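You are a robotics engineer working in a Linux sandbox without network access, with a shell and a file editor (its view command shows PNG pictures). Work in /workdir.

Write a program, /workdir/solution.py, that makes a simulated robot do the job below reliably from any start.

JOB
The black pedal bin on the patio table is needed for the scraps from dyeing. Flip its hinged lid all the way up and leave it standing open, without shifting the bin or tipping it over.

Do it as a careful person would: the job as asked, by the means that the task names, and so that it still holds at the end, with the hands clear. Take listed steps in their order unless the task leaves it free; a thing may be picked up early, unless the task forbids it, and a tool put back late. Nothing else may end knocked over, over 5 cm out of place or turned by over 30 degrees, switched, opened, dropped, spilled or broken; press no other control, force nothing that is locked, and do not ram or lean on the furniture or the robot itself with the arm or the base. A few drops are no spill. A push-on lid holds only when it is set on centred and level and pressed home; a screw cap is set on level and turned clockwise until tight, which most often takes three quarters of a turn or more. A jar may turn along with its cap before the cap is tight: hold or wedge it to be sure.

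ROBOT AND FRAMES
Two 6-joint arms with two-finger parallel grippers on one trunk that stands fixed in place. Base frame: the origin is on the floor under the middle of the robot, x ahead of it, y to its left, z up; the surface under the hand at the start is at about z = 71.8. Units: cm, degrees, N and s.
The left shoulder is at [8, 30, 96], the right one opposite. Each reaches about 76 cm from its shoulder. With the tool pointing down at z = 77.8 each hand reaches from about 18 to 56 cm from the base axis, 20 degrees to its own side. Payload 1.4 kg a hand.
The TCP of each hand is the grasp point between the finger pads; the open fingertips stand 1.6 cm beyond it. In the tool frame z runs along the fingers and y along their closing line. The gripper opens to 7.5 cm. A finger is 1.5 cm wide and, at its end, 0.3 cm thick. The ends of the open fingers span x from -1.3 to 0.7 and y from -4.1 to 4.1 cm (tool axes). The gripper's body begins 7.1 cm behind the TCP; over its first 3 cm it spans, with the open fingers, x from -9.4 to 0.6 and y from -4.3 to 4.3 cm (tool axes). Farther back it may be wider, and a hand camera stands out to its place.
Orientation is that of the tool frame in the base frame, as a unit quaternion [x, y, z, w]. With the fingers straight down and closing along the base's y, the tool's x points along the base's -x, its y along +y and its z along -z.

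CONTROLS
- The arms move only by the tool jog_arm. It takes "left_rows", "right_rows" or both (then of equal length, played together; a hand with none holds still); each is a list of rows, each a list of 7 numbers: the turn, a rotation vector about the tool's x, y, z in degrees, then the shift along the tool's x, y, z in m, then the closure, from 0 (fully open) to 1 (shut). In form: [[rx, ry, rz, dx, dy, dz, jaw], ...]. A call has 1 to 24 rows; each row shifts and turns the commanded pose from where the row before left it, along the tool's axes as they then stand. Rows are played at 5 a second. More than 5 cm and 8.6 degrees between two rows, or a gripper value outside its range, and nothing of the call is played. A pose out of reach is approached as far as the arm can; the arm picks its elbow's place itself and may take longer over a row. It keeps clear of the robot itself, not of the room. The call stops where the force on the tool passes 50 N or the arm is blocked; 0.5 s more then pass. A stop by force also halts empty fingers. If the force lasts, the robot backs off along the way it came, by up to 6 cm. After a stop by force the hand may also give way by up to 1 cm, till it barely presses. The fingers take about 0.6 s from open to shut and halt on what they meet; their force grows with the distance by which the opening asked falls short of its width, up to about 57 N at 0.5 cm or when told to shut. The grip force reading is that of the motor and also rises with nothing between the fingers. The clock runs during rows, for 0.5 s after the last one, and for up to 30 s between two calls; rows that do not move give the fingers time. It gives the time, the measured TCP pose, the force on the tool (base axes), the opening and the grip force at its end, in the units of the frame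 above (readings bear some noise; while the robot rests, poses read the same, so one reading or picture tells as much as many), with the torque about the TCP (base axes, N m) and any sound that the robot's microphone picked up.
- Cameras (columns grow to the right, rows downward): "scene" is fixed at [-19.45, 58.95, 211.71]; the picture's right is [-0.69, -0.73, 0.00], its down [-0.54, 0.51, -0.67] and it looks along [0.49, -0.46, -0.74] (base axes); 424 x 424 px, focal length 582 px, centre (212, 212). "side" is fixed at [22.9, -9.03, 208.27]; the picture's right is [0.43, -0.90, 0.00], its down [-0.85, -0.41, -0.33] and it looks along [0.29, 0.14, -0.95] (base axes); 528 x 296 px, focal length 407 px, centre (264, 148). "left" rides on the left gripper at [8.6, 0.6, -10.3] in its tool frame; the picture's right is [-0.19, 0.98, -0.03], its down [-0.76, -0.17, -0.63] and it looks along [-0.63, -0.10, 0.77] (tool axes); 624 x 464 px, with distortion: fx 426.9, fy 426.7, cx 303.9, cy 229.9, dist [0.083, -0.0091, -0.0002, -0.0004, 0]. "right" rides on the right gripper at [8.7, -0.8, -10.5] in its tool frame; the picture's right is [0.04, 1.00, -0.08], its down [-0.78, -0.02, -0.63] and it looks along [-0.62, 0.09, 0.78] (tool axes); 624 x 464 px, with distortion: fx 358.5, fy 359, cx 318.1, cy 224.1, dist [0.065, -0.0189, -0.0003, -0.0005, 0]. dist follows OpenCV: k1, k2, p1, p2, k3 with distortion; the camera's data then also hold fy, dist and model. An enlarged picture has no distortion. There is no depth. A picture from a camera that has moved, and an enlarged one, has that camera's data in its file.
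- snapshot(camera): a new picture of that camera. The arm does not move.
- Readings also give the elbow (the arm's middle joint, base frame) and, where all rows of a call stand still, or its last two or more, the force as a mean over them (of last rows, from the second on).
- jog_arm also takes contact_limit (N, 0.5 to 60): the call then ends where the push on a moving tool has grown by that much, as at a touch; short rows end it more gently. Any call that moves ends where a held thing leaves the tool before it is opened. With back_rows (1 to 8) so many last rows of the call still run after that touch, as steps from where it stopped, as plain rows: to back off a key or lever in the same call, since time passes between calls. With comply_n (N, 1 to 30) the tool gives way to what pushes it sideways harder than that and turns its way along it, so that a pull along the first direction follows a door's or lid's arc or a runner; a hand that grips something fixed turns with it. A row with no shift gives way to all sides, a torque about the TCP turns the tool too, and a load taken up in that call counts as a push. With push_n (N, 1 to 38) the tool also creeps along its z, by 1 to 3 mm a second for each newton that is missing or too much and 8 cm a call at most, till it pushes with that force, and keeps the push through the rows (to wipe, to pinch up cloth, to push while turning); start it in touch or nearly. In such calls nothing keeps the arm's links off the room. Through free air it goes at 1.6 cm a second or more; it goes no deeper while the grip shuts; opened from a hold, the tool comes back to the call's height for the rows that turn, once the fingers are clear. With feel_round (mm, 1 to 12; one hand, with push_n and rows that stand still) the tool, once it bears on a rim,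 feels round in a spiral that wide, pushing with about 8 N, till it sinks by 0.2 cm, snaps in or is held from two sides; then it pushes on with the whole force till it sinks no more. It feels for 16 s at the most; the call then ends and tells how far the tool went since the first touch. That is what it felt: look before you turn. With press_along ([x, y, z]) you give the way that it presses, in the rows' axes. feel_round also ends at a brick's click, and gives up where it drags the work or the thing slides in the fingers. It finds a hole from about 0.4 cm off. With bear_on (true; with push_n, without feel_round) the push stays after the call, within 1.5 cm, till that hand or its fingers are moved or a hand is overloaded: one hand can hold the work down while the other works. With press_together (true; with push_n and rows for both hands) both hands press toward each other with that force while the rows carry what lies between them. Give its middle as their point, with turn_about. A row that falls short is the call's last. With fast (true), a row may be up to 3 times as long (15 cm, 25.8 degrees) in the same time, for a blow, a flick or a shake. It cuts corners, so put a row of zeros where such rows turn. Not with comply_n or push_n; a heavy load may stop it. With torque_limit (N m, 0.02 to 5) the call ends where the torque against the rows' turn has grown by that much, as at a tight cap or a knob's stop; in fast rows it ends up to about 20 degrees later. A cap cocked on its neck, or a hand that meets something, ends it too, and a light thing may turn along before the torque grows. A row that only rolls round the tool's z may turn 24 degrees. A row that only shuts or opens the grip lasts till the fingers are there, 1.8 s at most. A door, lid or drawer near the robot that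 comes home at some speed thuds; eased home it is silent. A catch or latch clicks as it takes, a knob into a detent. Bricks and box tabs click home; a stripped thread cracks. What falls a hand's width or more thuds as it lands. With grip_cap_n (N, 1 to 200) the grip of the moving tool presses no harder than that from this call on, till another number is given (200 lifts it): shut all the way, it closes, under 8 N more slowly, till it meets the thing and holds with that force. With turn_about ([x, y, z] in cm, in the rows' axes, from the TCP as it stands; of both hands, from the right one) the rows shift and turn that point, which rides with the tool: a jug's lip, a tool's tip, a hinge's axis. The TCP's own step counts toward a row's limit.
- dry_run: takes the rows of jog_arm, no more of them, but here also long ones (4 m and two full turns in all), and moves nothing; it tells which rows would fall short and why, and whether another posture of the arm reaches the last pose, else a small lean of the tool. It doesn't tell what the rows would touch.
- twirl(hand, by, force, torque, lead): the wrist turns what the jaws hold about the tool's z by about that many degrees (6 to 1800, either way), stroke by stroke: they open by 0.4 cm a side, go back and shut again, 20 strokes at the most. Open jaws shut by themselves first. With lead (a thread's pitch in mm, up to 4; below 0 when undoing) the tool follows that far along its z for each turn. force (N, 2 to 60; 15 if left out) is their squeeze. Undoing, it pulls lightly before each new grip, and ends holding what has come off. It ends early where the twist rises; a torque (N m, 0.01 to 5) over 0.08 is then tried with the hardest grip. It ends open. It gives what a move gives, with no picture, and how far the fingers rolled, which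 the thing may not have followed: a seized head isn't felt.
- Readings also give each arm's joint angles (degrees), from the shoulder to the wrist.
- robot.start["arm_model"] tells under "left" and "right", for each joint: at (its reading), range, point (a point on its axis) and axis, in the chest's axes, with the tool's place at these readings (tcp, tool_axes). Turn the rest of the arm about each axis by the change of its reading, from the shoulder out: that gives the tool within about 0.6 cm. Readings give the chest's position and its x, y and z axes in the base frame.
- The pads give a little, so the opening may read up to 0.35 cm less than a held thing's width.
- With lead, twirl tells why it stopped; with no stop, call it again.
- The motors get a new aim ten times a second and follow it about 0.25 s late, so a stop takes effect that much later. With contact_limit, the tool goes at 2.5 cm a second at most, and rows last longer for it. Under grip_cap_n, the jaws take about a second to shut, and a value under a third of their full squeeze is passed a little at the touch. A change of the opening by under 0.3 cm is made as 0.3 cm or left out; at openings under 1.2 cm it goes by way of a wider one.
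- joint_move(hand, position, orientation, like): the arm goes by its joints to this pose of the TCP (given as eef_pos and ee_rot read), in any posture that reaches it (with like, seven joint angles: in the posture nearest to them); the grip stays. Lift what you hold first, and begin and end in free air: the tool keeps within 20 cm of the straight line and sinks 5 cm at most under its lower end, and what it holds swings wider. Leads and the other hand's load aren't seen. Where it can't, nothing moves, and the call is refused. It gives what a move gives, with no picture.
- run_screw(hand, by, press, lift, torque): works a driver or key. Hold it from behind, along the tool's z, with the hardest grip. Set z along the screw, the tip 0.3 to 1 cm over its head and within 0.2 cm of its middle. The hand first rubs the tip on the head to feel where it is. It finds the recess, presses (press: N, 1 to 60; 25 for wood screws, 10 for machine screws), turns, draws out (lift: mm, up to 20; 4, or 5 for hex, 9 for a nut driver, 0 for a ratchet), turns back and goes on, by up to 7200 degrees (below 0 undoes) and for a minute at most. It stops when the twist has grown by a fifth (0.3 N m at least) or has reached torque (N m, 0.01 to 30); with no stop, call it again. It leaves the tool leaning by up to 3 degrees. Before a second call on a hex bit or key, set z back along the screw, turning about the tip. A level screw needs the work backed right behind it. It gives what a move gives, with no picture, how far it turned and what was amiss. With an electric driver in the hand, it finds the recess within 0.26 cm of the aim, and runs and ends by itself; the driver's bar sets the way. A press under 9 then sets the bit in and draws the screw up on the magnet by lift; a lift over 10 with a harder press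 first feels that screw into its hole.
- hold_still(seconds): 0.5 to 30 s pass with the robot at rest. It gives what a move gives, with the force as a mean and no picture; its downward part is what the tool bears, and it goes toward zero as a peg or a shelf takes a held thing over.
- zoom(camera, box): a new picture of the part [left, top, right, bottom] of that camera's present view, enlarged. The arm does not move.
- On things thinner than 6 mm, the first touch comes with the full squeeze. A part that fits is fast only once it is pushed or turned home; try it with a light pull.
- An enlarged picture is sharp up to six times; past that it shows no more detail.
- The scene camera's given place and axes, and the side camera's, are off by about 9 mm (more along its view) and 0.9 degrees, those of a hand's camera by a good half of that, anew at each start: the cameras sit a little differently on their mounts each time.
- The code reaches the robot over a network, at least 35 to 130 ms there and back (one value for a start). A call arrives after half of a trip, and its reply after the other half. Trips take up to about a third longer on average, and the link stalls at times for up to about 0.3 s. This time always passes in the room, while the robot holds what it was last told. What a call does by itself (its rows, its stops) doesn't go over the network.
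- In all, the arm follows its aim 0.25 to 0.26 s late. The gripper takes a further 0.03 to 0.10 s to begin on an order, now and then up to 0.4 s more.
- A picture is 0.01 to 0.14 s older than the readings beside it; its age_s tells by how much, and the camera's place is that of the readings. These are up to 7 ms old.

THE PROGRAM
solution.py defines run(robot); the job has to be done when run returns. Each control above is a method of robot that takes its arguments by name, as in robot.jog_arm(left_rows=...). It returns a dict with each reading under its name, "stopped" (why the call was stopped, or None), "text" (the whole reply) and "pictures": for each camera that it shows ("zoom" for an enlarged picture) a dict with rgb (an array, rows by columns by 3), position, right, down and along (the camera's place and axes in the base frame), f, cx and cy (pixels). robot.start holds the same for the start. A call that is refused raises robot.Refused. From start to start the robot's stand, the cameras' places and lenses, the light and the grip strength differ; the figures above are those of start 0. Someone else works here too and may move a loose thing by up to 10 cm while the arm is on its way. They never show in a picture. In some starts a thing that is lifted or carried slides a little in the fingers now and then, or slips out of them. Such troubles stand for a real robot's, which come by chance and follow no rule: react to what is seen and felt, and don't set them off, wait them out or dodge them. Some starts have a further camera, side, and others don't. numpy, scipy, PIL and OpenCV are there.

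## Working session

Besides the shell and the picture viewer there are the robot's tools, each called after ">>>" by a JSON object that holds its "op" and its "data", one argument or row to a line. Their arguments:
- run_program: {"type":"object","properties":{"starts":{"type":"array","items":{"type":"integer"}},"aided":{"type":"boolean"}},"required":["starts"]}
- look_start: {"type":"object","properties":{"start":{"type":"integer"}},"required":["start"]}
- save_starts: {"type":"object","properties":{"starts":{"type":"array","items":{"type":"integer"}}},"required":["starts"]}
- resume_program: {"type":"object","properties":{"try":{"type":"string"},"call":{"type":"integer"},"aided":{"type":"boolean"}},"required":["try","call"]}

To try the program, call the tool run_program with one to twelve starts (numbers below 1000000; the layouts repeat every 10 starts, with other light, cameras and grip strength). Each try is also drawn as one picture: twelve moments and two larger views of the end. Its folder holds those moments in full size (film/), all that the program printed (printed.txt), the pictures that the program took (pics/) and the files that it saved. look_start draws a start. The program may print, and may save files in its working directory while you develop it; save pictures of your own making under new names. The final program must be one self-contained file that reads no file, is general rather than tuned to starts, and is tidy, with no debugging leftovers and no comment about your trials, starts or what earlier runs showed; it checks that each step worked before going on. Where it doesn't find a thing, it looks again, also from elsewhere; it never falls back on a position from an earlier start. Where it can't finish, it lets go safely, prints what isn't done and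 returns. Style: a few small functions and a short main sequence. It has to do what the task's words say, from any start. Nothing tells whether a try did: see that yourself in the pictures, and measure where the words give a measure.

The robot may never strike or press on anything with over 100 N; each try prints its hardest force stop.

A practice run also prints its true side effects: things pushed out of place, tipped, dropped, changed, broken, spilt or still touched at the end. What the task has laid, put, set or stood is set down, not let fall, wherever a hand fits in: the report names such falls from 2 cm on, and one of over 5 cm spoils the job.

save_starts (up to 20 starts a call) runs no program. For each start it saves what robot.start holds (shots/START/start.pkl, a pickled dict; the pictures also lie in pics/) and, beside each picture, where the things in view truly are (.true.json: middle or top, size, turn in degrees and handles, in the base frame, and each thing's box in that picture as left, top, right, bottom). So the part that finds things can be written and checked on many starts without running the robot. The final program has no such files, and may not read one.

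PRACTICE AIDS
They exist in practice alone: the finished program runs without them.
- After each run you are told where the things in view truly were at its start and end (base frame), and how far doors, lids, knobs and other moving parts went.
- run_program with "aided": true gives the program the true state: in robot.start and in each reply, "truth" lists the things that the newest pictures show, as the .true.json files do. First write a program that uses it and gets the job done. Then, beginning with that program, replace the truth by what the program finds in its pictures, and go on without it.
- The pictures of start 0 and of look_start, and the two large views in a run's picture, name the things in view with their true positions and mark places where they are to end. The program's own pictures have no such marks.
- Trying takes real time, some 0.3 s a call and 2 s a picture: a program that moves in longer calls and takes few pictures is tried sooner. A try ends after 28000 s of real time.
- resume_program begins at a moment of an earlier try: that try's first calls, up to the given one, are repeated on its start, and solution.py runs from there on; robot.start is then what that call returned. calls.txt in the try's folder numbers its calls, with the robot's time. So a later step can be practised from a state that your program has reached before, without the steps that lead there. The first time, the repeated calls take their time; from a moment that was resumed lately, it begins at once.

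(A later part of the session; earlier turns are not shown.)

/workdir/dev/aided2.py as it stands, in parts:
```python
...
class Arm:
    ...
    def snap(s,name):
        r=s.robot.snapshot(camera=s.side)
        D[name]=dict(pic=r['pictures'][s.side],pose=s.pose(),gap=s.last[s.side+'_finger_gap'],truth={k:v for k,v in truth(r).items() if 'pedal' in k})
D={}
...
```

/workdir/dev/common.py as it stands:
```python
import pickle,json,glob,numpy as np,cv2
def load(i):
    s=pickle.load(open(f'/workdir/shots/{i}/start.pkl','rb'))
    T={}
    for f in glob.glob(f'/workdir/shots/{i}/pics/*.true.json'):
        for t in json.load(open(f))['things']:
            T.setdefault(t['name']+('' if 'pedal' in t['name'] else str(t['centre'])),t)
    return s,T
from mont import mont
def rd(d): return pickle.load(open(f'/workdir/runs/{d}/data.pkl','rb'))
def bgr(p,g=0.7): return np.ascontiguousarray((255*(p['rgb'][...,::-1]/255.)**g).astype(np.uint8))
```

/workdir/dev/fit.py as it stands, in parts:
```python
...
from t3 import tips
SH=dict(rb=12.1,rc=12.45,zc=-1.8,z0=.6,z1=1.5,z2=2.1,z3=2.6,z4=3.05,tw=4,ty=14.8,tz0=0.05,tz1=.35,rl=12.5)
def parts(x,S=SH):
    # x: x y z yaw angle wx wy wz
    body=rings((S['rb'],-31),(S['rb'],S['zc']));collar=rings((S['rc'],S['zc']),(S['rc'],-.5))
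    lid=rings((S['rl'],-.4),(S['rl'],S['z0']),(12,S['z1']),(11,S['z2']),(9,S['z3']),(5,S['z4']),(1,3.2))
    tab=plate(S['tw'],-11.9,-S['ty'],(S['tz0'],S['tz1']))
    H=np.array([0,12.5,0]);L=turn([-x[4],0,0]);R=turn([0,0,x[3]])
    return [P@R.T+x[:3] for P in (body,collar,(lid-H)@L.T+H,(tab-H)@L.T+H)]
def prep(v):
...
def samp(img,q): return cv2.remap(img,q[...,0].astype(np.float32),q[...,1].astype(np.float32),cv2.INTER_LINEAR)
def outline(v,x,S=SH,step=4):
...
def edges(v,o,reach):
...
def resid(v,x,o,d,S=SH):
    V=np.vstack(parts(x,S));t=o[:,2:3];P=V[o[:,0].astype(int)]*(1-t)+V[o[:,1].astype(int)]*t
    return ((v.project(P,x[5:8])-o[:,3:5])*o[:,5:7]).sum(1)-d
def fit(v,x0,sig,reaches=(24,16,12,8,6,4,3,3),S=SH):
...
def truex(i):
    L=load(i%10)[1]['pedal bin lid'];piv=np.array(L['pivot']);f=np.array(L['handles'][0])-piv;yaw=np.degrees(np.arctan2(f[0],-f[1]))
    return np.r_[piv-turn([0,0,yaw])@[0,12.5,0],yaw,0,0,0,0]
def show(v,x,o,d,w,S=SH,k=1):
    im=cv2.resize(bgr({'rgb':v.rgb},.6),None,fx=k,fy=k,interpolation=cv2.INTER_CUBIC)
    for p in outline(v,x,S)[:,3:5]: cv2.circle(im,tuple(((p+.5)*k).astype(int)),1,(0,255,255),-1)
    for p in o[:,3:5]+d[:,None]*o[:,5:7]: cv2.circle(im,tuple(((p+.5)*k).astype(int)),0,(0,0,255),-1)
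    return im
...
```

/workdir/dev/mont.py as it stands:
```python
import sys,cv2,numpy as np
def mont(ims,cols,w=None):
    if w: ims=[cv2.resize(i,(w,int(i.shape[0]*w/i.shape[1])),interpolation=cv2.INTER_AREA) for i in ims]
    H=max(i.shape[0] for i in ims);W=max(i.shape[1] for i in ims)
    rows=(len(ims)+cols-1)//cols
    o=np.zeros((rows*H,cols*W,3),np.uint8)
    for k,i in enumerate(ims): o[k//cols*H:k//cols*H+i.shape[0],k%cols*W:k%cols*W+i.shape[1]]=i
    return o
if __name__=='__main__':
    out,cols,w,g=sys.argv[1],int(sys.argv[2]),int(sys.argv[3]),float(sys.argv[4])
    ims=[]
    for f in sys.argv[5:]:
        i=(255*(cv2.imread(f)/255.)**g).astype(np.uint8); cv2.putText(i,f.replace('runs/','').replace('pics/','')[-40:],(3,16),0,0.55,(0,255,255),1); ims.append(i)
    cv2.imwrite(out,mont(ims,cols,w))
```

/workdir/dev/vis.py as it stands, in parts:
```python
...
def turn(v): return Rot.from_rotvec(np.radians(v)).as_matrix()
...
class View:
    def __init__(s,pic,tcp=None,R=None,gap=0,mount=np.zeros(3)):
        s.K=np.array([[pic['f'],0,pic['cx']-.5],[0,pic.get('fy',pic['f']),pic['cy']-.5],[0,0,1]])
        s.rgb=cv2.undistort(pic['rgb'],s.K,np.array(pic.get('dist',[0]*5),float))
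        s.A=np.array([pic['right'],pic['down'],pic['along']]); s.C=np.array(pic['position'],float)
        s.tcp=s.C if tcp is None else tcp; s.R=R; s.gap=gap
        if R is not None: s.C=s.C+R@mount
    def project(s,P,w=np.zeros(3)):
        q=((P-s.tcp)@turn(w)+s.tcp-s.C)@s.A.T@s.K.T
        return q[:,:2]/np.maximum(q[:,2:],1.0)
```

View /workdir/dev/m.png

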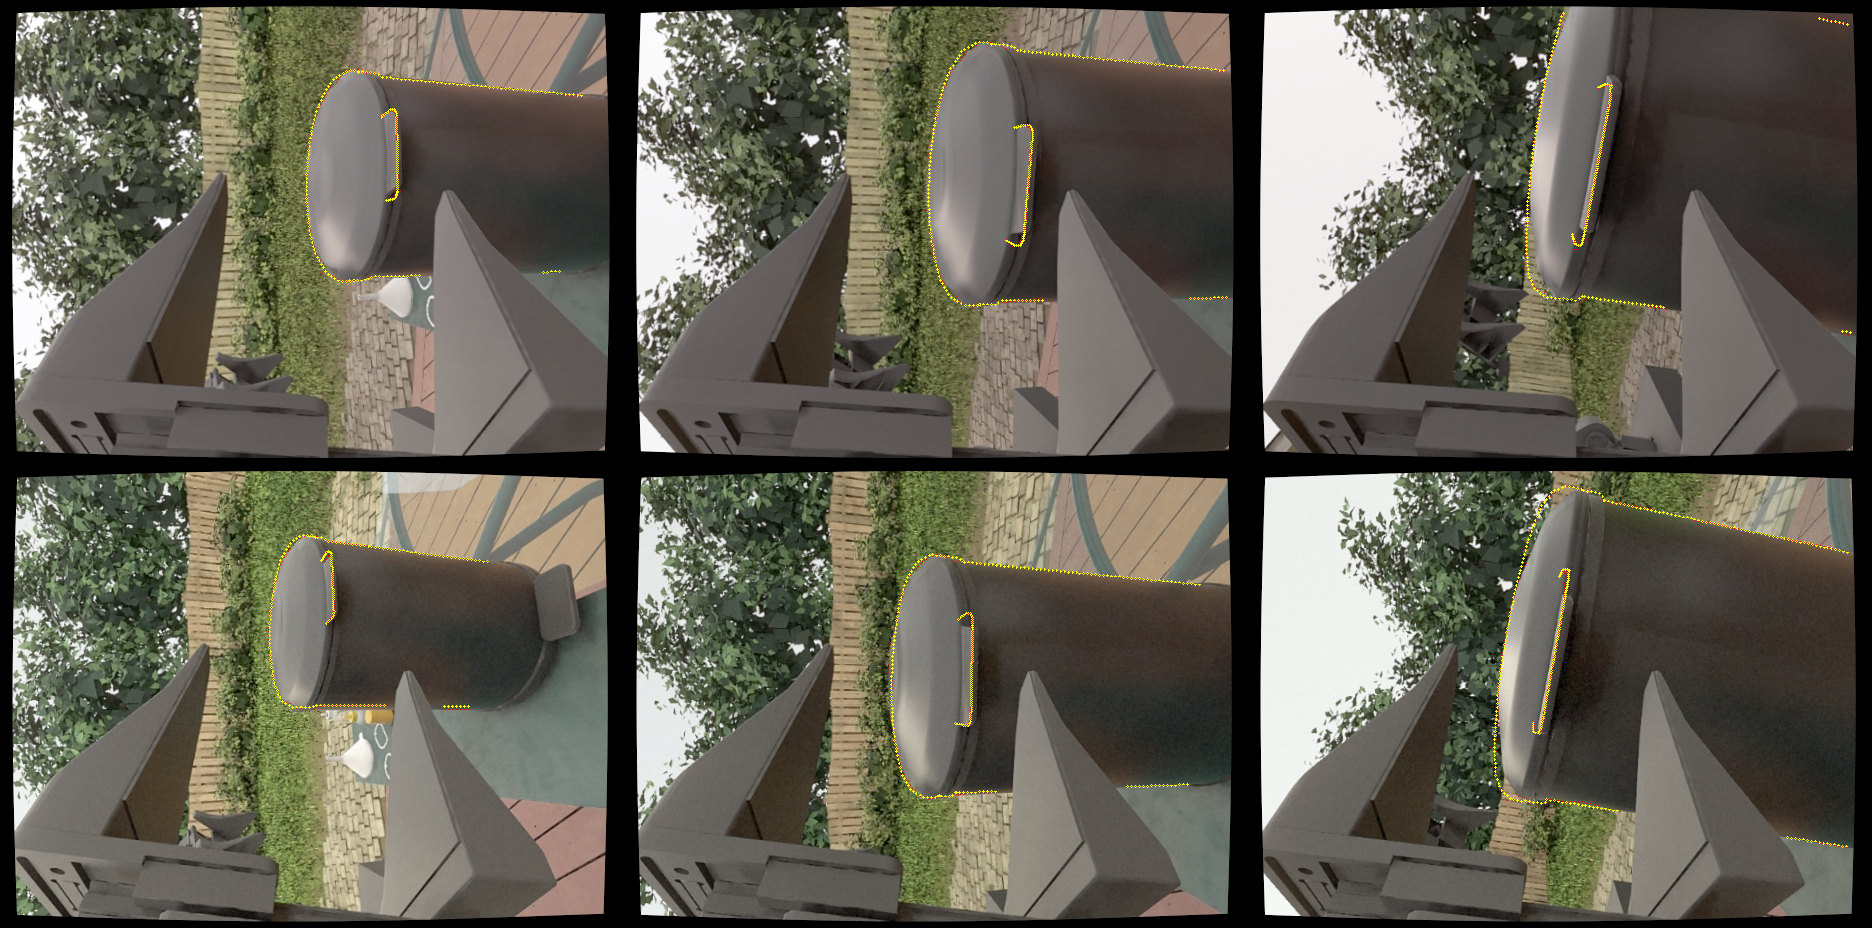

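```bash
cd /workdir/dev; sed -i "s/(1,3.2))/(1,S['z5']))/; s/rl=12.5)/rl=12.5,z5=3.2)/" fit.py; cat > cal.py <<'E'
from fit import *
from scipy.sparse import lil_matrix
F=pickle.load(open('F.pkl','rb'));S=dict(SH,tw=3.5,z0=.3,z1=1.2,z2=2.0,z3=2.7)
V=[f[0] for f in F];X0=[truex(10+k//3) for k in range(30)];X=[]
for k in range(30):
    x=F[k][1] if k%3==0 else X[-1]
    X.append(fit(V[k],x,[1,1,1,4,0,1.5,1.5,1.5],(12,8,6,4),S)[0])
keys=[k for k in S if k not in('tz1',)];idx=[0,1,2,5,6,7]
for it,R in enumerate((8,6,5,4,4,3,3)):
    for x,x0 in zip(X,X0): x[3]=x0[3] if it else x[3]
    O=[outline(v,x,S,5) for v,x in zip(V,X)];E=[edges(v,o,R) for v,o in zip(V,O)]
    s0=np.array([S[k] for k in keys])
    def un(p):
        s=dict(S,**dict(zip(keys,p[:len(keys)])));s['tz1']=s['tz0']+.3;xs=[]
        for k in range(30):
            x=X0[k].copy();x[idx]=p[len(keys)+6*k:len(keys)+6*k+6];xs.append(x)
        return s,xs
    def f(p):
        s,xs=un(p);out=[]
        for k in range(30):
            r=resid(V[k],xs[k],O[k],E[k][0],s);out.append(np.r_[np.sqrt(E[k][1])*np.sign(r)*np.sqrt(np.log1p((r/(R/4))**2)),(xs[k]-X0[k])[:3]/.4,xs[k][5:]/4])
        return np.concatenate(out+[(p[:len(keys)]-s0)/.3])
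    n=[len(o)+6 for o in O];c=np.r_[0,np.cumsum(n)];J=lil_matrix((c[-1]+len(keys),len(keys)+180));J[:,:len(keys)]=1
    for k in range(30): J[c[k]:c[k+1],len(keys)+6*k:len(keys)+6*k+6]=1
    p=np.r_[s0,np.concatenate([x[idx] for x in X])]
    from scipy.optimize._numdiff import approx_derivative
    for _ in range(6):
        Jm=approx_derivative(f,p,method='2-point',abs_step=1e-4,sparsity=J);r=f(p);H=(Jm.T@Jm).toarray();dp=-np.linalg.solve(H+1e-2*np.eye(len(p)),Jm.T@r)
        p=min((p+a*dp for a in (0,.25,.5,1)),key=lambda p:(f(p)**2).sum())
    S,X=un(p)
    if it>4: print((f(p)**2).mean(),{k:round(float(v),2) for k,v in S.items()})
for k in range(0,30,3): print(10+k//3,*[(X[j]-X0[j])[idx].round(1) for j in range(k,k+3)])
pickle.dump((S,X),open('cal.pkl','wb'))
ims=[]
for k in (7,17):
    o=outline(V[k],X[k],S);ims.append(show(V[k],X[k],o,*edges(V[k],o,3),S,2)[:760,400:1000])
cv2.imwrite('m.png',mont(ims,2))
E
time python3 cal.py
```

```text
0.21792276523256304 {'rb': 12.13, 'rc': 12.25, 'zc': -1.15, 'z0': 1.03, 'z1': 1.49, 'z2': 2.46, 'z3': 3.16, 'z4': 4.12, 'tw': 3.6, 'ty': 14.18, 'tz0': 0.68, 'tz1': 0.98, 'rl': 12.45, 'z5': 4.43}
0.2167583824405652 {'rb': 12.13, 'rc': 12.25, 'zc': -1.19, 'z0': 1.02, 'z1': 1.48, 'z2': 2.45, 'z3': 3.15, 'z4': 4.1, 'tw': 3.6, 'ty': 14.18, 'tz0': 0.67, 'tz1': 0.97, 'rl': 12.46, 'z5': 4.41}
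10 [ 0.   0.2  0.5  4.3  3.9 -0.5] [ 0.   0.4  0.8  3.3  5.  -0.7] [-0.1 -0.1  0.3  1.2  5.3  0.4]
11 [-0.5 -0.4  0.7 -2.2  1.6  0.2] [-0.7 -0.2  1.  -2.3  1.  -0.1] [-0.9 -0.5  0.5 -3.8  0.7 -1.2]
12 [ 0.7 -0.1 -1.  -1.9 -3.   1. ] [ 0.9 -0.1 -1.  -1.3 -3.2  0.3] [ 1.2  0.1 -0.5  0.8 -3.6 -0.5]
13 [-0.2  0.2  0.9  2.4  3.  -1.3] [-0.3  0.3  1.   1.7  3.8 -1.7] [-0.6 -0.2  0.5  0.1  4.  -1.1]
14 [ 0.3  0.4 -0.1  0.1  0.3  0.4] [ 0.1  0.   0.4 -0.2  0.6 -0.1] [ 0.1  0.1  0.6  0.1  0.6 -0.6]
15 [-0.1 -0.3  0.  -2.6 -1.1 -0.1] [-0.1 -0.3  0.  -2.3 -1.4 -0.6] [-0.  -0.   0.3 -0.2 -1.6 -1.8]
16 [ 0.1  0.1 -0.1  0.2  1.6  0.9] [-0.1 -0.2 -0.  -1.4  1.9  0.3] [-0.3 -0.   0.1 -2.2  1.7  0.7]
17 [ 0.1  0.6 -0.2  1.2  1.8 -0.6] [ 0.2  0.1  0.3  1.   2.1 -1.3] [ 0.2  0.2  0.3  1.5  2.3 -1. ]
18 [ 1.  -0.3 -1.5 -2.  -4.   1.4] [ 1.2 -0.1 -1.4 -1.4 -4.3  0.8] [ 0.8  0.2 -0.9  0.9 -4.5  2.8]
19 [-0.  -0.3  0.1 -0.5  0.3  1. ] [ 0.  -0.1  0.3 -0.8  0.4  0.5] [-0.   0.   0.5 -0.6  0.3 -0.3]
real	0m16.044s
user	0m15.732s
sys	0m0.266s
```

View /workdir/dev/m.png

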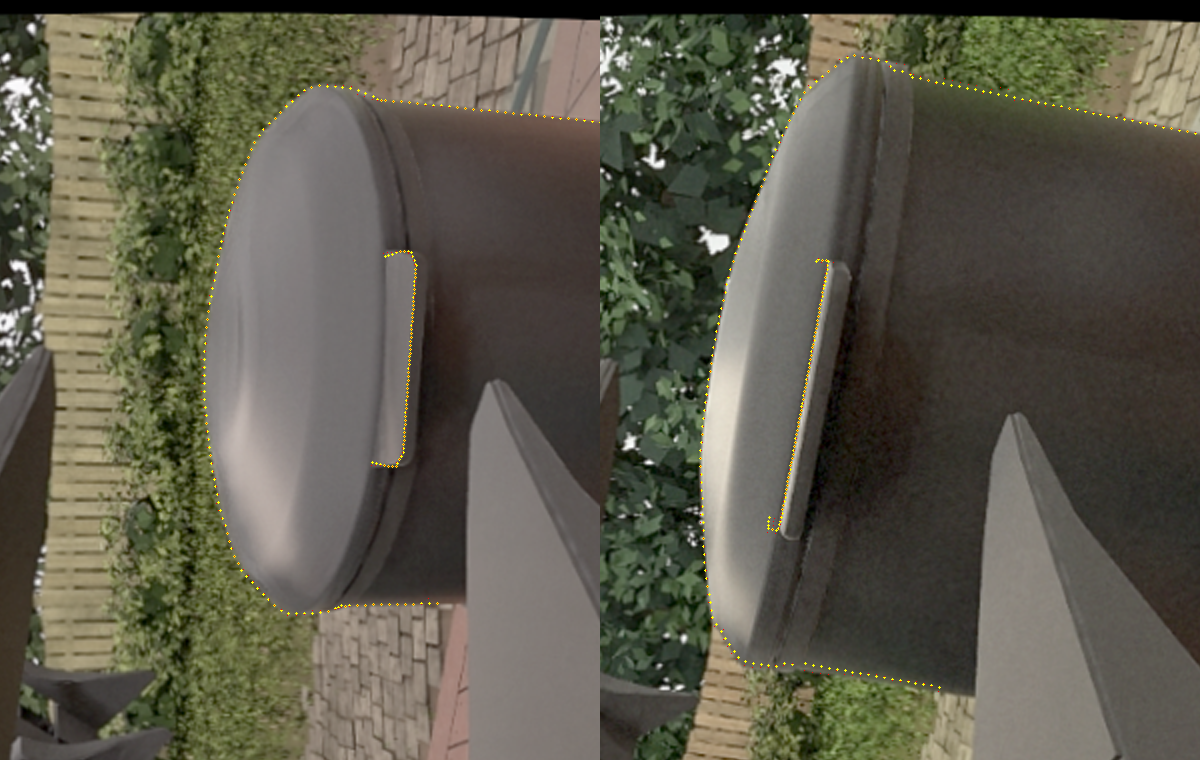

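```bash
cd /workdir/dev; cat > t4.py <<'E'
from fit import *
S,_=pickle.load(open('cal.pkl','rb'))
ims=[]
for n in ('002','005'):
    p=json.load(open(f'../runs/002_start2/pics/{n}_zoom.json'));p['rgb']=cv2.imread(f'../runs/002_start2/pics/{n}_zoom.png')[...,::-1].copy()
    v=View(p);x=truex(2);a,b=np.meshgrid(np.arange(-7,7,1/40),np.arange(-8,-18,-1/40))
    q=v.project(np.c_[a.ravel(),b.ravel(),np.full(a.size,.4)]@turn([0,0,x[3]]).T+x[:3]).reshape(*a.shape,2)
    im=samp(bgr(p,.6),q);im[::40,::4]=(0,255,255);im[::4,::40]=(0,255,255);ims.append(im)
cv2.imwrite('m.png',mont(ims,2))
for i in (5,7,8):
    D=rd(f'005_start{i}');mk=lambda k:prep(View(D[k]['pic'],*D[k]['pose'],D[k]['gap']))
    v0=mk('left0');x,o,d,w,r=fit(v0,truex(i),[.7,.7,.7,.01,0,3,3,3],(32,24,16,12,8,6,4,3),S)
    print(i,(x-truex(i)).round(1),np.mean((np.abs(r)<1.2)&(w>.15)).round(2))
    o=outline(v0,x,S);o=o[o[:,7]==0];s=np.arange(-5,6.)
    P=lambda v,t:samp(v.img,o[:,None,3:5]+(s[None,:,None])*o[:,None,5:7]+[t,0])
    a=np.gradient(P(v0,0),axis=1);ts=np.arange(-8,8,.1)
    print([(k[4:],round(float(ts[np.argmax([(lambda b:(a*b).sum()/np.linalg.norm(b))(np.gradient(P(v,t),axis=1)) for t in ts])]),1)) for k in D if k.startswith('left') for v in [mk(k)]])
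E
python3 t4.py
```

```text
5 [ 0.7 -0.1 -0.6 -0.   0.   1.3 -3.2  0.7] 0.78
[('0', -0.0), ('20', -0.1), ('80', -0.1), ('88', -0.1), ('90', -0.1), ('92', -0.1), ('94', -0.1), ('96', 0.1), ('98', 1.2), ('100', 2.7), ('end', 2.7)]
7 [ 0.  -0.1 -0.3 -0.   0.  -3.5  2.   0.7] 0.82
[('0', -0.0), ('20', -0.0), ('80', -0.0), ('88', -0.0), ('90', -0.0), ('92', -0.0), ('94', -0.0), ('96', -0.0), ('98', 0.1), ('100', -0.1), ('102', -1.6), ('end', -1.6)]
8 [ 0.7 -0.7 -1.  -0.   0.  -4.3  1.5  1.3] 0.67
[('0', -0.0), ('20', -0.0), ('80', -0.0), ('88', -0.0), ('90', -0.0), ('92', -0.0), ('94', -0.0), ('96', -0.0), ('98', -0.0), ('100', -0.0), ('102', -0.2), ('end', -0.3)]
```

View /workdir/dev/m.png

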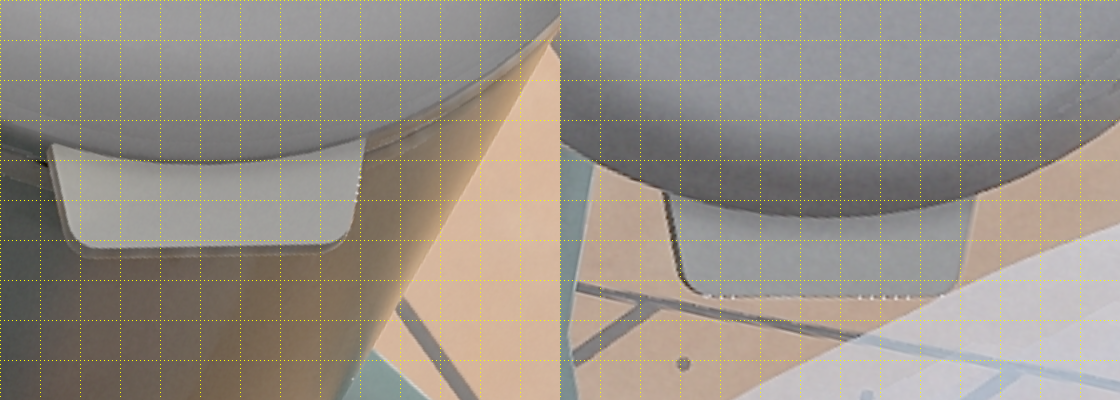

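```bash
cd /workdir; cat > solution.py <<'E'
"""Flip the pedal bin's lid up to its stop and leave it standing.

The right hand finds the bin by fitting its outline to the hand camera's picture, lifts the lid
by its tab and walks it up. The left hand's camera watches the lid's angle and the bin's body.

A bin state is [x, y, z, yaw, lid angle, hand error (rotation vector)], in cm and degrees. Its
origin is the middle of the rim at hinge height; the hinge lies toward +y, the tab toward -y.
"""
import cv2
import numpy as np
from scipy.optimize import least_squares
from scipy.spatial.transform import Rotation

YAW, ANGLE = 3, 4
BODY, COLLAR, LID, TAB = range(4)
HINGE = np.array([0, 12.5, 0])
FINGERTIP = 1.6     # beyond the TCP
WIDE = 7.5          # full finger gap
TAB_REACH = 25.8    # from the hinge to a fingertip under the tab
UPRIGHT = 90.0      # the lid leans back past this at its stop
GOOD_MATCH = 0.6    # share of the outline that has to lie on picture edges


class Unfinished(Exception):
    """A step could not be done."""


# ---------------------------------------------------------------- geometry

def turn(*degrees):
    return Rotation.from_rotvec(np.radians(degrees)).as_matrix()


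def hand(heading, pitch, roll):
    """Tool axes for fingers pointing that way. Roll 0: camera beneath; -90: on the right."""
    return turn(0, 0, heading) @ turn(0, 90 - pitch, 0) @ turn(0, 0, roll)


def rings(*profile):
    angles = np.linspace(0, 2 * np.pi, 72, endpoint=False)
    return np.array([(r * np.cos(a), r * np.sin(a), z) for r, z in profile for a in angles])


SHAPE = (rings((12.13, -30), (12.13, -1.6)),
         rings((12.27, -1.6), (12.27, -0.4)),
         rings((12.45, -0.4), (12.45, 0.7), (12, 1.2), (11, 2.15), (9, 2.85), (5, 3.75), (1, 4)),
         np.array([(side * x, y, 0.4) for side in (-1, 1)
                   for x, y in ((3.9, -11.9), (3.5, -14), (3, -14.5))]))


def place(state, points, on_lid=False):
    """Base-frame places of points of the bin, or of its lid."""
    if on_lid:
        points = (points - HINGE) @ turn(state[ANGLE], 0, 0) + HINGE
    return np.asarray(points) @ turn(0, 0, -state[YAW]) + state[:3]


def bin_parts(state):
    return [place(state, points, part >= LID) for part, points in enumerate(SHAPE)]


def changed(state, index, value):
    state = state.copy()
    state[index] = value
    return state


# ---------------------------------------------------------------- arm and camera

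class Arm:
    """One arm, moved through poses given as (TCP position, tool axes, finger gap)."""

    def __init__(self, robot, side):
        self.robot, self.side, self.reading = robot, side, robot.start
        self.command = self.pose()
        self.mount_error = np.zeros(3)

    def pose(self):
        position, quaternion, gap = (self.reading[f"{self.side}_{name}"]
                                     for name in ("eef_pos", "ee_rot", "finger_gap"))
        return np.array(position), Rotation.from_quat(quaternion).as_matrix(), gap

    def rows_to(self, goal, step):
        (p0, r0, g0), (p1, r1, g1) = self.command, goal
        spin = np.degrees(Rotation.from_matrix(r0.T @ r1).as_rotvec())
        count = int(max(np.linalg.norm(p1 - p0) / step, np.linalg.norm(spin) / 6)) + 1
        self.command = np.array(p1, float), r1, g1
        return [[*spin / count, *(p1 - p0) @ r0 @ turn(*spin * k / count) / count / 100,
                 np.clip(1 - (g0 + (g1 - g0) * (k + 1) / count) / WIDE, 0, 1)]
                for k in range(count)]

    def move(self, *goals, step=3.0):
        rows = np.array([row for goal in goals for row in self.rows_to(goal, step)]).tolist()
        for first in range(0, len(rows), 24):
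            self.reading = self.robot.jog_arm(**{f"{self.side}_rows": rows[first:first + 24]})
            if self.reading["stopped"]:
                break
        if self.reading["stopped"] or np.linalg.norm(self.lag()) > 4:
            self.command = self.pose()
            raise Unfinished(f"the {self.side} hand fell short ({self.reading['stopped']})")

    def lag(self):
        return self.command[0] - self.pose()[0]

    def look(self):
        picture = self.robot.snapshot(camera=self.side)["pictures"][self.side]
        return View(picture, self.pose(), self.mount_error)


class View:
    """An undistorted hand-camera picture, with a mask of what the gripper leaves free."""

    def __init__(self, picture, pose, mount_error):
        self.tcp, self.axes, self.gap = pose
        lens = np.array([[picture["f"], 0, picture["cx"] - 0.5],
                         [0, picture.get("fy", picture["f"]), picture["cy"] - 0.5], [0, 0, 1]])
        distortion = np.array(picture.get("dist", np.zeros(5)), float)
        self.eye = picture["position"] + self.axes @ mount_error
        self.matrix = lens @ np.array([picture["right"], picture["down"], picture["along"]])
        self.rgb = cv2.undistort(picture["rgb"].astype(np.float32), lens, distortion)
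        self.tone = cv2.GaussianBlur(np.log(self.rgb + 15), (0, 0), 0.8)
        free = cv2.undistort(np.ones(self.rgb.shape[:2], np.float32), lens, distortion)
        for side in (-1, 1):
            finger = [(x, side * (self.gap / 2 + y), z)
                      for depth, thick, z in ((-0.8, 0.3, 1.6), (-7, 2.5, -5), (-7, 2.5, -7))
                      for x in (depth, 0.7) for y in (0, thick)]
            cv2.fillConvexPoly(free, hull(self.project_tool(finger)), 0)
        free[int(self.project_tool([(0.7, 0, -6.7)])[0, 1]):] = 0
        self.free = cv2.erode(free, np.ones((11, 11)), borderValue=0)

    def project(self, points, hand_error=(0, 0, 0)):
        rays = ((points - self.tcp) @ turn(*hand_error) + self.tcp - self.eye) @ self.matrix.T
        return rays[:, :2] / np.maximum(rays[:, 2:], 3.0)

    def project_tool(self, points):
        return self.project(np.array(points) @ self.axes.T + self.tcp)


def hull(pixels):
    return cv2.convexHull(pixels.round().astype(np.int32))


def sample(image, pixels):
    return cv2.remap(image, pixels.astype(np.float32), None, cv2.INTER_LINEAR)


def mount_error(view):
    """The camera's offset on its bracket, from the open fingertips against a bright ground."""
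    tips = np.array([(0.7, side * (view.gap / 2 + 0.15), FINGERTIP) for side in (-1, 1)])
    seen = []
    for tip, root in zip(view.project_tool(tips), view.project_tool(tips * [1, 1, 0])):
        along = (tip - root) / np.linalg.norm(tip - root)
        grid = tip + np.moveaxis(np.mgrid[-40:40:0.5, -35:65:0.5], 0, -1)
        grey = sample(view.rgb.mean(2), grid)
        dark = (grey < np.percentile(grey, [2, 80]).mean()).astype(np.uint8)
        count, labels, stats, _ = cv2.connectedComponentsWithStats(dark)
        if count < 2:
            return None
        finger = grid[labels == 1 + stats[1:, cv2.CC_STAT_AREA].argmax()]
        end = (finger @ along).max()
        middle = finger[finger @ along > end - 4].mean(0)
        seen.append(middle + along * (end - middle @ along))
    fitted = least_squares(lambda m: (view.project_tool(tips - m) - seen).ravel(), np.zeros(3))
    return fitted.x if np.abs(fitted.fun).max() < 4 and np.linalg.norm(fitted.x) < 2.5 else None


# ---------------------------------------------------------------- seeing the bin

class Outline:
    """Evenly spaced points on the bin's visible outline, with their outward normals."""

    def __init__(self, view, state):
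        self.view = view
        corners = np.vstack(bin_parts(state))
        pixels = view.project(corners, state[5:])
        owner = np.repeat(range(len(SHAPE)), [len(points) for points in SHAPE])
        hulls = [hull(pixels[owner == part]) for part in range(len(SHAPE))]
        pieces = []
        for part in range(len(SHAPE)):
            own = np.flatnonzero(owner == part)
            loop = own[cv2.convexHull(pixels[own].astype(np.float32), returnPoints=False)[:, 0]]
            sides = pixels[np.roll(loop, -1)] - pixels[loop]
            lengths = np.linalg.norm(sides, axis=1)
            marks = np.r_[0, np.cumsum(lengths)]
            stations = np.arange(0, marks[-1] - 0.01, 2 if part == TAB else 4)
            k = np.searchsorted(marks, stations, "right") - 1
            share = ((stations - marks[k]) / lengths[k])[:, None]
            first, second = loop[k], np.roll(loop, -1)[k]
            at = pixels[first] + share * sides[k]
            normal = sides[k, ::-1] * [1, -1] / lengths[k, None]
            free = view.free.copy()
            for other in range(len(SHAPE)):
                if other != part and part != TAB:
                    cv2.fillConvexPoly(free, hulls[other], 0)
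            keep = sample(free, (at + 1.5 * normal)[None])[0] > 0.5
            if part == BODY:    # only the upright sides
                keep &= np.abs(corners[first, 2] - corners[second, 2]) > 5
            if part == TAB:     # not the side that joins the lid
                keep &= np.linalg.norm(corners[first] - corners[second], axis=1) < 7
            pieces.append([a[keep] for a in (first, second, share, at, normal, owner[first])])
        self.first, self.second, self.share, self.at, self.normal, self.part = (
            np.concatenate(column) for column in zip(*pieces))

    def offsets(self, state):
        """How many pixels each point moves outward in another state."""
        corners = np.vstack(bin_parts(state))
        points = corners[self.first] * (1 - self.share) + corners[self.second] * self.share
        return ((self.view.project(points, state[5:]) - self.at) * self.normal).sum(1)

    def slopes(self, view, steps):
        """The change of colour across the outline at these distances from it."""
        across = self.at[:, None] + steps[:, None] * self.normal[:, None]
        tangent = self.normal[:, None, ::-1] * [1, -1]
        tones = [sample(view.tone, across + k * tangent) for k in range(-4, 5, 2)]
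        return np.gradient(np.mean(tones, 0), axis=1)

    def edges(self, reach):
        """For each point, the distance to the best edge with a smooth inside, and its strength."""
        if not len(self.at):
            return np.zeros(0), np.zeros(0)
        steps = np.arange(-reach - 8, reach + 3.0)
        edge = np.linalg.norm(self.slopes(self.view, steps), axis=2)
        edge /= edge + 0.08
        score = edge - 0.8 * np.mean([np.roll(edge, k, 1) for k in range(3, 8)], 0)
        rows = np.arange(len(edge))
        best = (score - 0.12 * (steps / reach) ** 2)[:, 8:-2].argmax(1) + 8
        best += edge[rows, best + 1] > edge[rows, best]
        before, peak, after = (edge[rows, best + k] for k in (-1, 0, 1))
        fine = 0.5 * (before - after) / np.minimum(before - 2 * peak + after, -1e-4)
        return steps[best] + np.clip(fine, -0.5, 0.5), np.clip(score[rows, best], 0, 1)


def match(view, state, parts=(BODY, COLLAR, LID, TAB)):
    """The share of these parts' outline that lies on edges in the picture."""
    outline = Outline(view, state)
    distance, strength = outline.edges(5)
    hits = ((np.abs(distance) < 2) & (strength > 0.12))[np.isin(outline.part, parts)]
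    return hits.sum() / max(len(hits), 30)


def fit(view, guess, spread, reaches=(24, 16, 12, 8, 6, 4, 3)):
    """Pull the outline onto the picture's edges; spread says how sure each guessed number is."""
    change = np.zeros(len(guess))
    for reach in reaches:
        outline = Outline(view, guess + change * spread)
        distance, strength = outline.edges(reach)

        def misfit(trial):
            miss = (outline.offsets(guess + trial * spread) - distance) * 4 / reach
            return np.r_[np.sign(miss) * np.sqrt(strength * np.log1p(miss ** 2)), trial]

        change = least_squares(misfit, change, max_nfev=10).x
    return guess + change * spread


def sweep(view, state, index, values, part):
    """The state with that value of one number which puts a part's outline best onto edges."""
    def support(value):
        outline = Outline(view, changed(state, index, value))
        distance, strength = outline.edges(3)
        own = (strength * np.exp(-(distance / 2) ** 2))[outline.part == part]
        return own.sum() / max(len(own), 30)

    return changed(state, index, max(values, key=support))


def candidates(view, count=6):
    """Places on the table at which the bin would cover a dark, smooth patch of the picture."""
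    slope = np.hypot(*(np.linalg.norm(g, axis=2) for g in np.gradient(view.tone, axis=(0, 1))))
    rough = cv2.blur(slope / (slope + 0.04), (5, 5))
    light = np.clip(view.tone.mean(2) - np.median(view.tone[view.free > 0.5]), -0.5, 0.5)
    unlike, free = (rough + 0.4 * light)[::4, ::4], view.free[::4, ::4] > 0.5
    scored = []
    for centre in np.mgrid[36:76:2, -16:28:2, 102:114:2.5].reshape(3, -1).T:
        inside = np.zeros(free.shape, np.uint8)
        shape = np.vstack([SHAPE[BODY], SHAPE[LID]])[::4] + centre
        cv2.fillConvexPoly(inside, hull(view.project(shape) / 4), 1)
        around = unlike[(cv2.dilate(inside, np.ones((7, 7))) > inside) & free]
        within = unlike[(inside > 0) & free]
        if min(len(around), len(within)) > 150:
            scored.append((around.mean() - within.mean(), centre))
    chosen = []
    for _, centre in sorted(scored, key=lambda item: -item[0]):
        if len(chosen) < count and all(np.linalg.norm(centre - c) > 4 for c in chosen):
            chosen.append(centre)
    return [np.r_[centre, np.zeros(5)] for centre in chosen]


def see_shut_bin(view, guesses):
    """The state of the shut bin that fits the picture, or None."""
    states = [fit(view, guess, [3, 3, 3, 0, 0, 3, 3, 0]) for guess in guesses]
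    if not states:
        return None
    state = max(states, key=lambda s: match(view, s, (BODY, COLLAR, LID)))
    state = sweep(view, state, YAW, np.arange(-40, 41, 1.0), TAB)
    state = fit(view, state, [1, 1, 1, 2, 0, 2, 2, 0], (6, 4, 3))
    found = all(match(view, state, [part]) > GOOD_MATCH for part in (BODY, LID, TAB))
    return state if found else None


def bin_shift(before, after, state):
    """How far the bin's body has moved between two pictures of a resting camera."""
    outline = Outline(before, state)
    steps, slides = np.arange(-4.0, 5), np.sinh(np.linspace(-3.2, 3.2, 129))
    reference = outline.slopes(before, steps)
    slid = np.array([outline.slopes(after, steps + slide) for slide in slides])
    effect = np.column_stack([outline.offsets(changed(state, k, state[k] + 1)) for k in (0, 1)])
    rows, moved = [], []
    for side in (-1, 1):
        own = (outline.part == BODY) & (side * outline.normal[:, 0] > 0)
        if own.sum() > 5:
            likeness = (slid[:, own] * reference[own]).sum((1, 2, 3))
            likeness /= np.sqrt((slid[:, own] ** 2).sum((1, 2, 3)))
            rows.append(effect[own].mean(0))
            moved.append(slides[likeness.argmax()])
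    return np.linalg.norm(np.linalg.pinv(np.reshape(rows, (-1, 2))) @ moved)
E
cd dev; cat > e1.py <<'E'
import sys,time; sys.path.insert(0,'..')
from common import *
import solution as s
from fit import truex
np.set_printoptions(precision=1,suppress=True,linewidth=170)
def V(D,k,m=np.zeros(3)): return s.View(D[k]['pic'],(*D[k]['pose'],D[k]['gap']),m)
def draw(v,x):
    im=bgr({'rgb':v.rgb},.6)
    for p in s.Outline(v,x).at: cv2.circle(im,tuple(p.round().astype(int)),1,(0,255,255),-1)
    return im
def q(v,x): return ' '.join('%.2f'%s.match(v,x,[p]) for p in (0,2,3))
if __name__=='__main__':
  s.GOOD_MATCH=-1
  for d in ['005_start5','005_start7','005_start8']+[f'006_start{i}' for i in range(10,20)]:
    D=rd(d);i=int(d[9:]);m=s.mount_error(V(D,'sky'));x0=truex(i)
    v=V(D,'survey',m);t=time.time();c=s.candidates(v);x=s.see_shut_bin(v,c);t=time.time()-t
    print(i,(c[0]-x0)[:3],'%.1fs'%t,(x-x0)[:4],q(v,x),end=' | ')
    v=V(D,'mid',m);x=s.see_shut_bin(v,[x]);print((x-x0)[:4],q(v,x))
E
python3 e1.py
```

```text
5 [ 0.6  2.9 -0.5] 0.8s [ 0.3 -0.3  0.3 -1.1] 0.88 0.95 1.00 | [-0.5  0.5  1.2 -2.8] 0.98 0.70 1.00
7 [-10.6 -23.    5.1] 0.8s [-0.6  0.8  0.4  0.7] 0.97 0.53 1.00 | [ -0.4   0.9   1.3 -17.8] 0.96 0.73 0.97
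8 [ -8.3 -13.    4.7] 0.9s [ 1.5 -0.2 -1.2 -0.3] 0.92 0.90 1.00 | [ 1.6 -0.1 -1.1  0.4] 0.97 1.00 1.00
10 [ 2.7  0.4 -4.7] 0.9s [-0.2  0.4  1.   0.3] 0.90 0.95 1.00 | [-0.3  0.5  1.2  0.7] 0.93 1.00 1.00
11 [-10.2 -17.3  -1.7] 0.8s [ -4.9  -8.5   1.9 -32. ] 0.87 0.58 0.20 | [ -3.4  -7.8   1.8 -32.2] 0.88 0.47 0.42
12 [ -9.9 -13.2  -5.5] 0.8s [ 1.3 -0.3 -0.5 -0.7] 0.87 0.96 1.00 | [ 1.  -0.  -0.5 -0.2] 0.92 1.00 1.00
13 [-0.5 -1.3 -0.1] 0.9s [-1.   0.5  1.4  1.4] 0.84 0.93 1.00 | [-1.1  0.2  1.4  1.8] 0.97 0.98 1.00
14 [-1.2 -1.3 -0.6] 0.9s [ 0.7  0.6  0.3 -0.7] 0.99 0.89 1.00 | [0.  0.1 0.8 0.2] 0.98 0.97 1.00
15 [ 0.6  4.9 -0.5] 0.9s [ 0.5  0.7 -0.2 -0.7] 0.88 0.98 1.00 | [-0.4 -0.2  0.4  0.7] 0.99 0.94 1.00
16 [ 3.5  4.1 -1.9] 1.0s [ 0.9  0.3  0.1 -1.6] 0.97 0.93 0.95 | [ 0.1  0.3  0.9 -0.4] 0.99 0.95 1.00
17 [ 1.4  3.  -4.9] 0.9s [-0.3  0.9  0.2  0.6] 1.00 0.84 1.00 | [-0.4  0.2  0.6  1.4] 1.00 0.93 1.00
18 [-0.3 -3.  -0.3] 1.0s [ 1.8 -0.3 -1.  -1. ] 1.00 0.95 1.00 | [ 1.6 -0.1 -1.  -0.7] 1.00 1.00 1.00
19 [-1.1 -2.4  0.3] 1.0s [ 0.6 -0.4  0.6 -0.7] 0.97 0.90 1.00 | [ 0.2 -0.1  0.7 -0.5] 0.95 0.90 1.00
```

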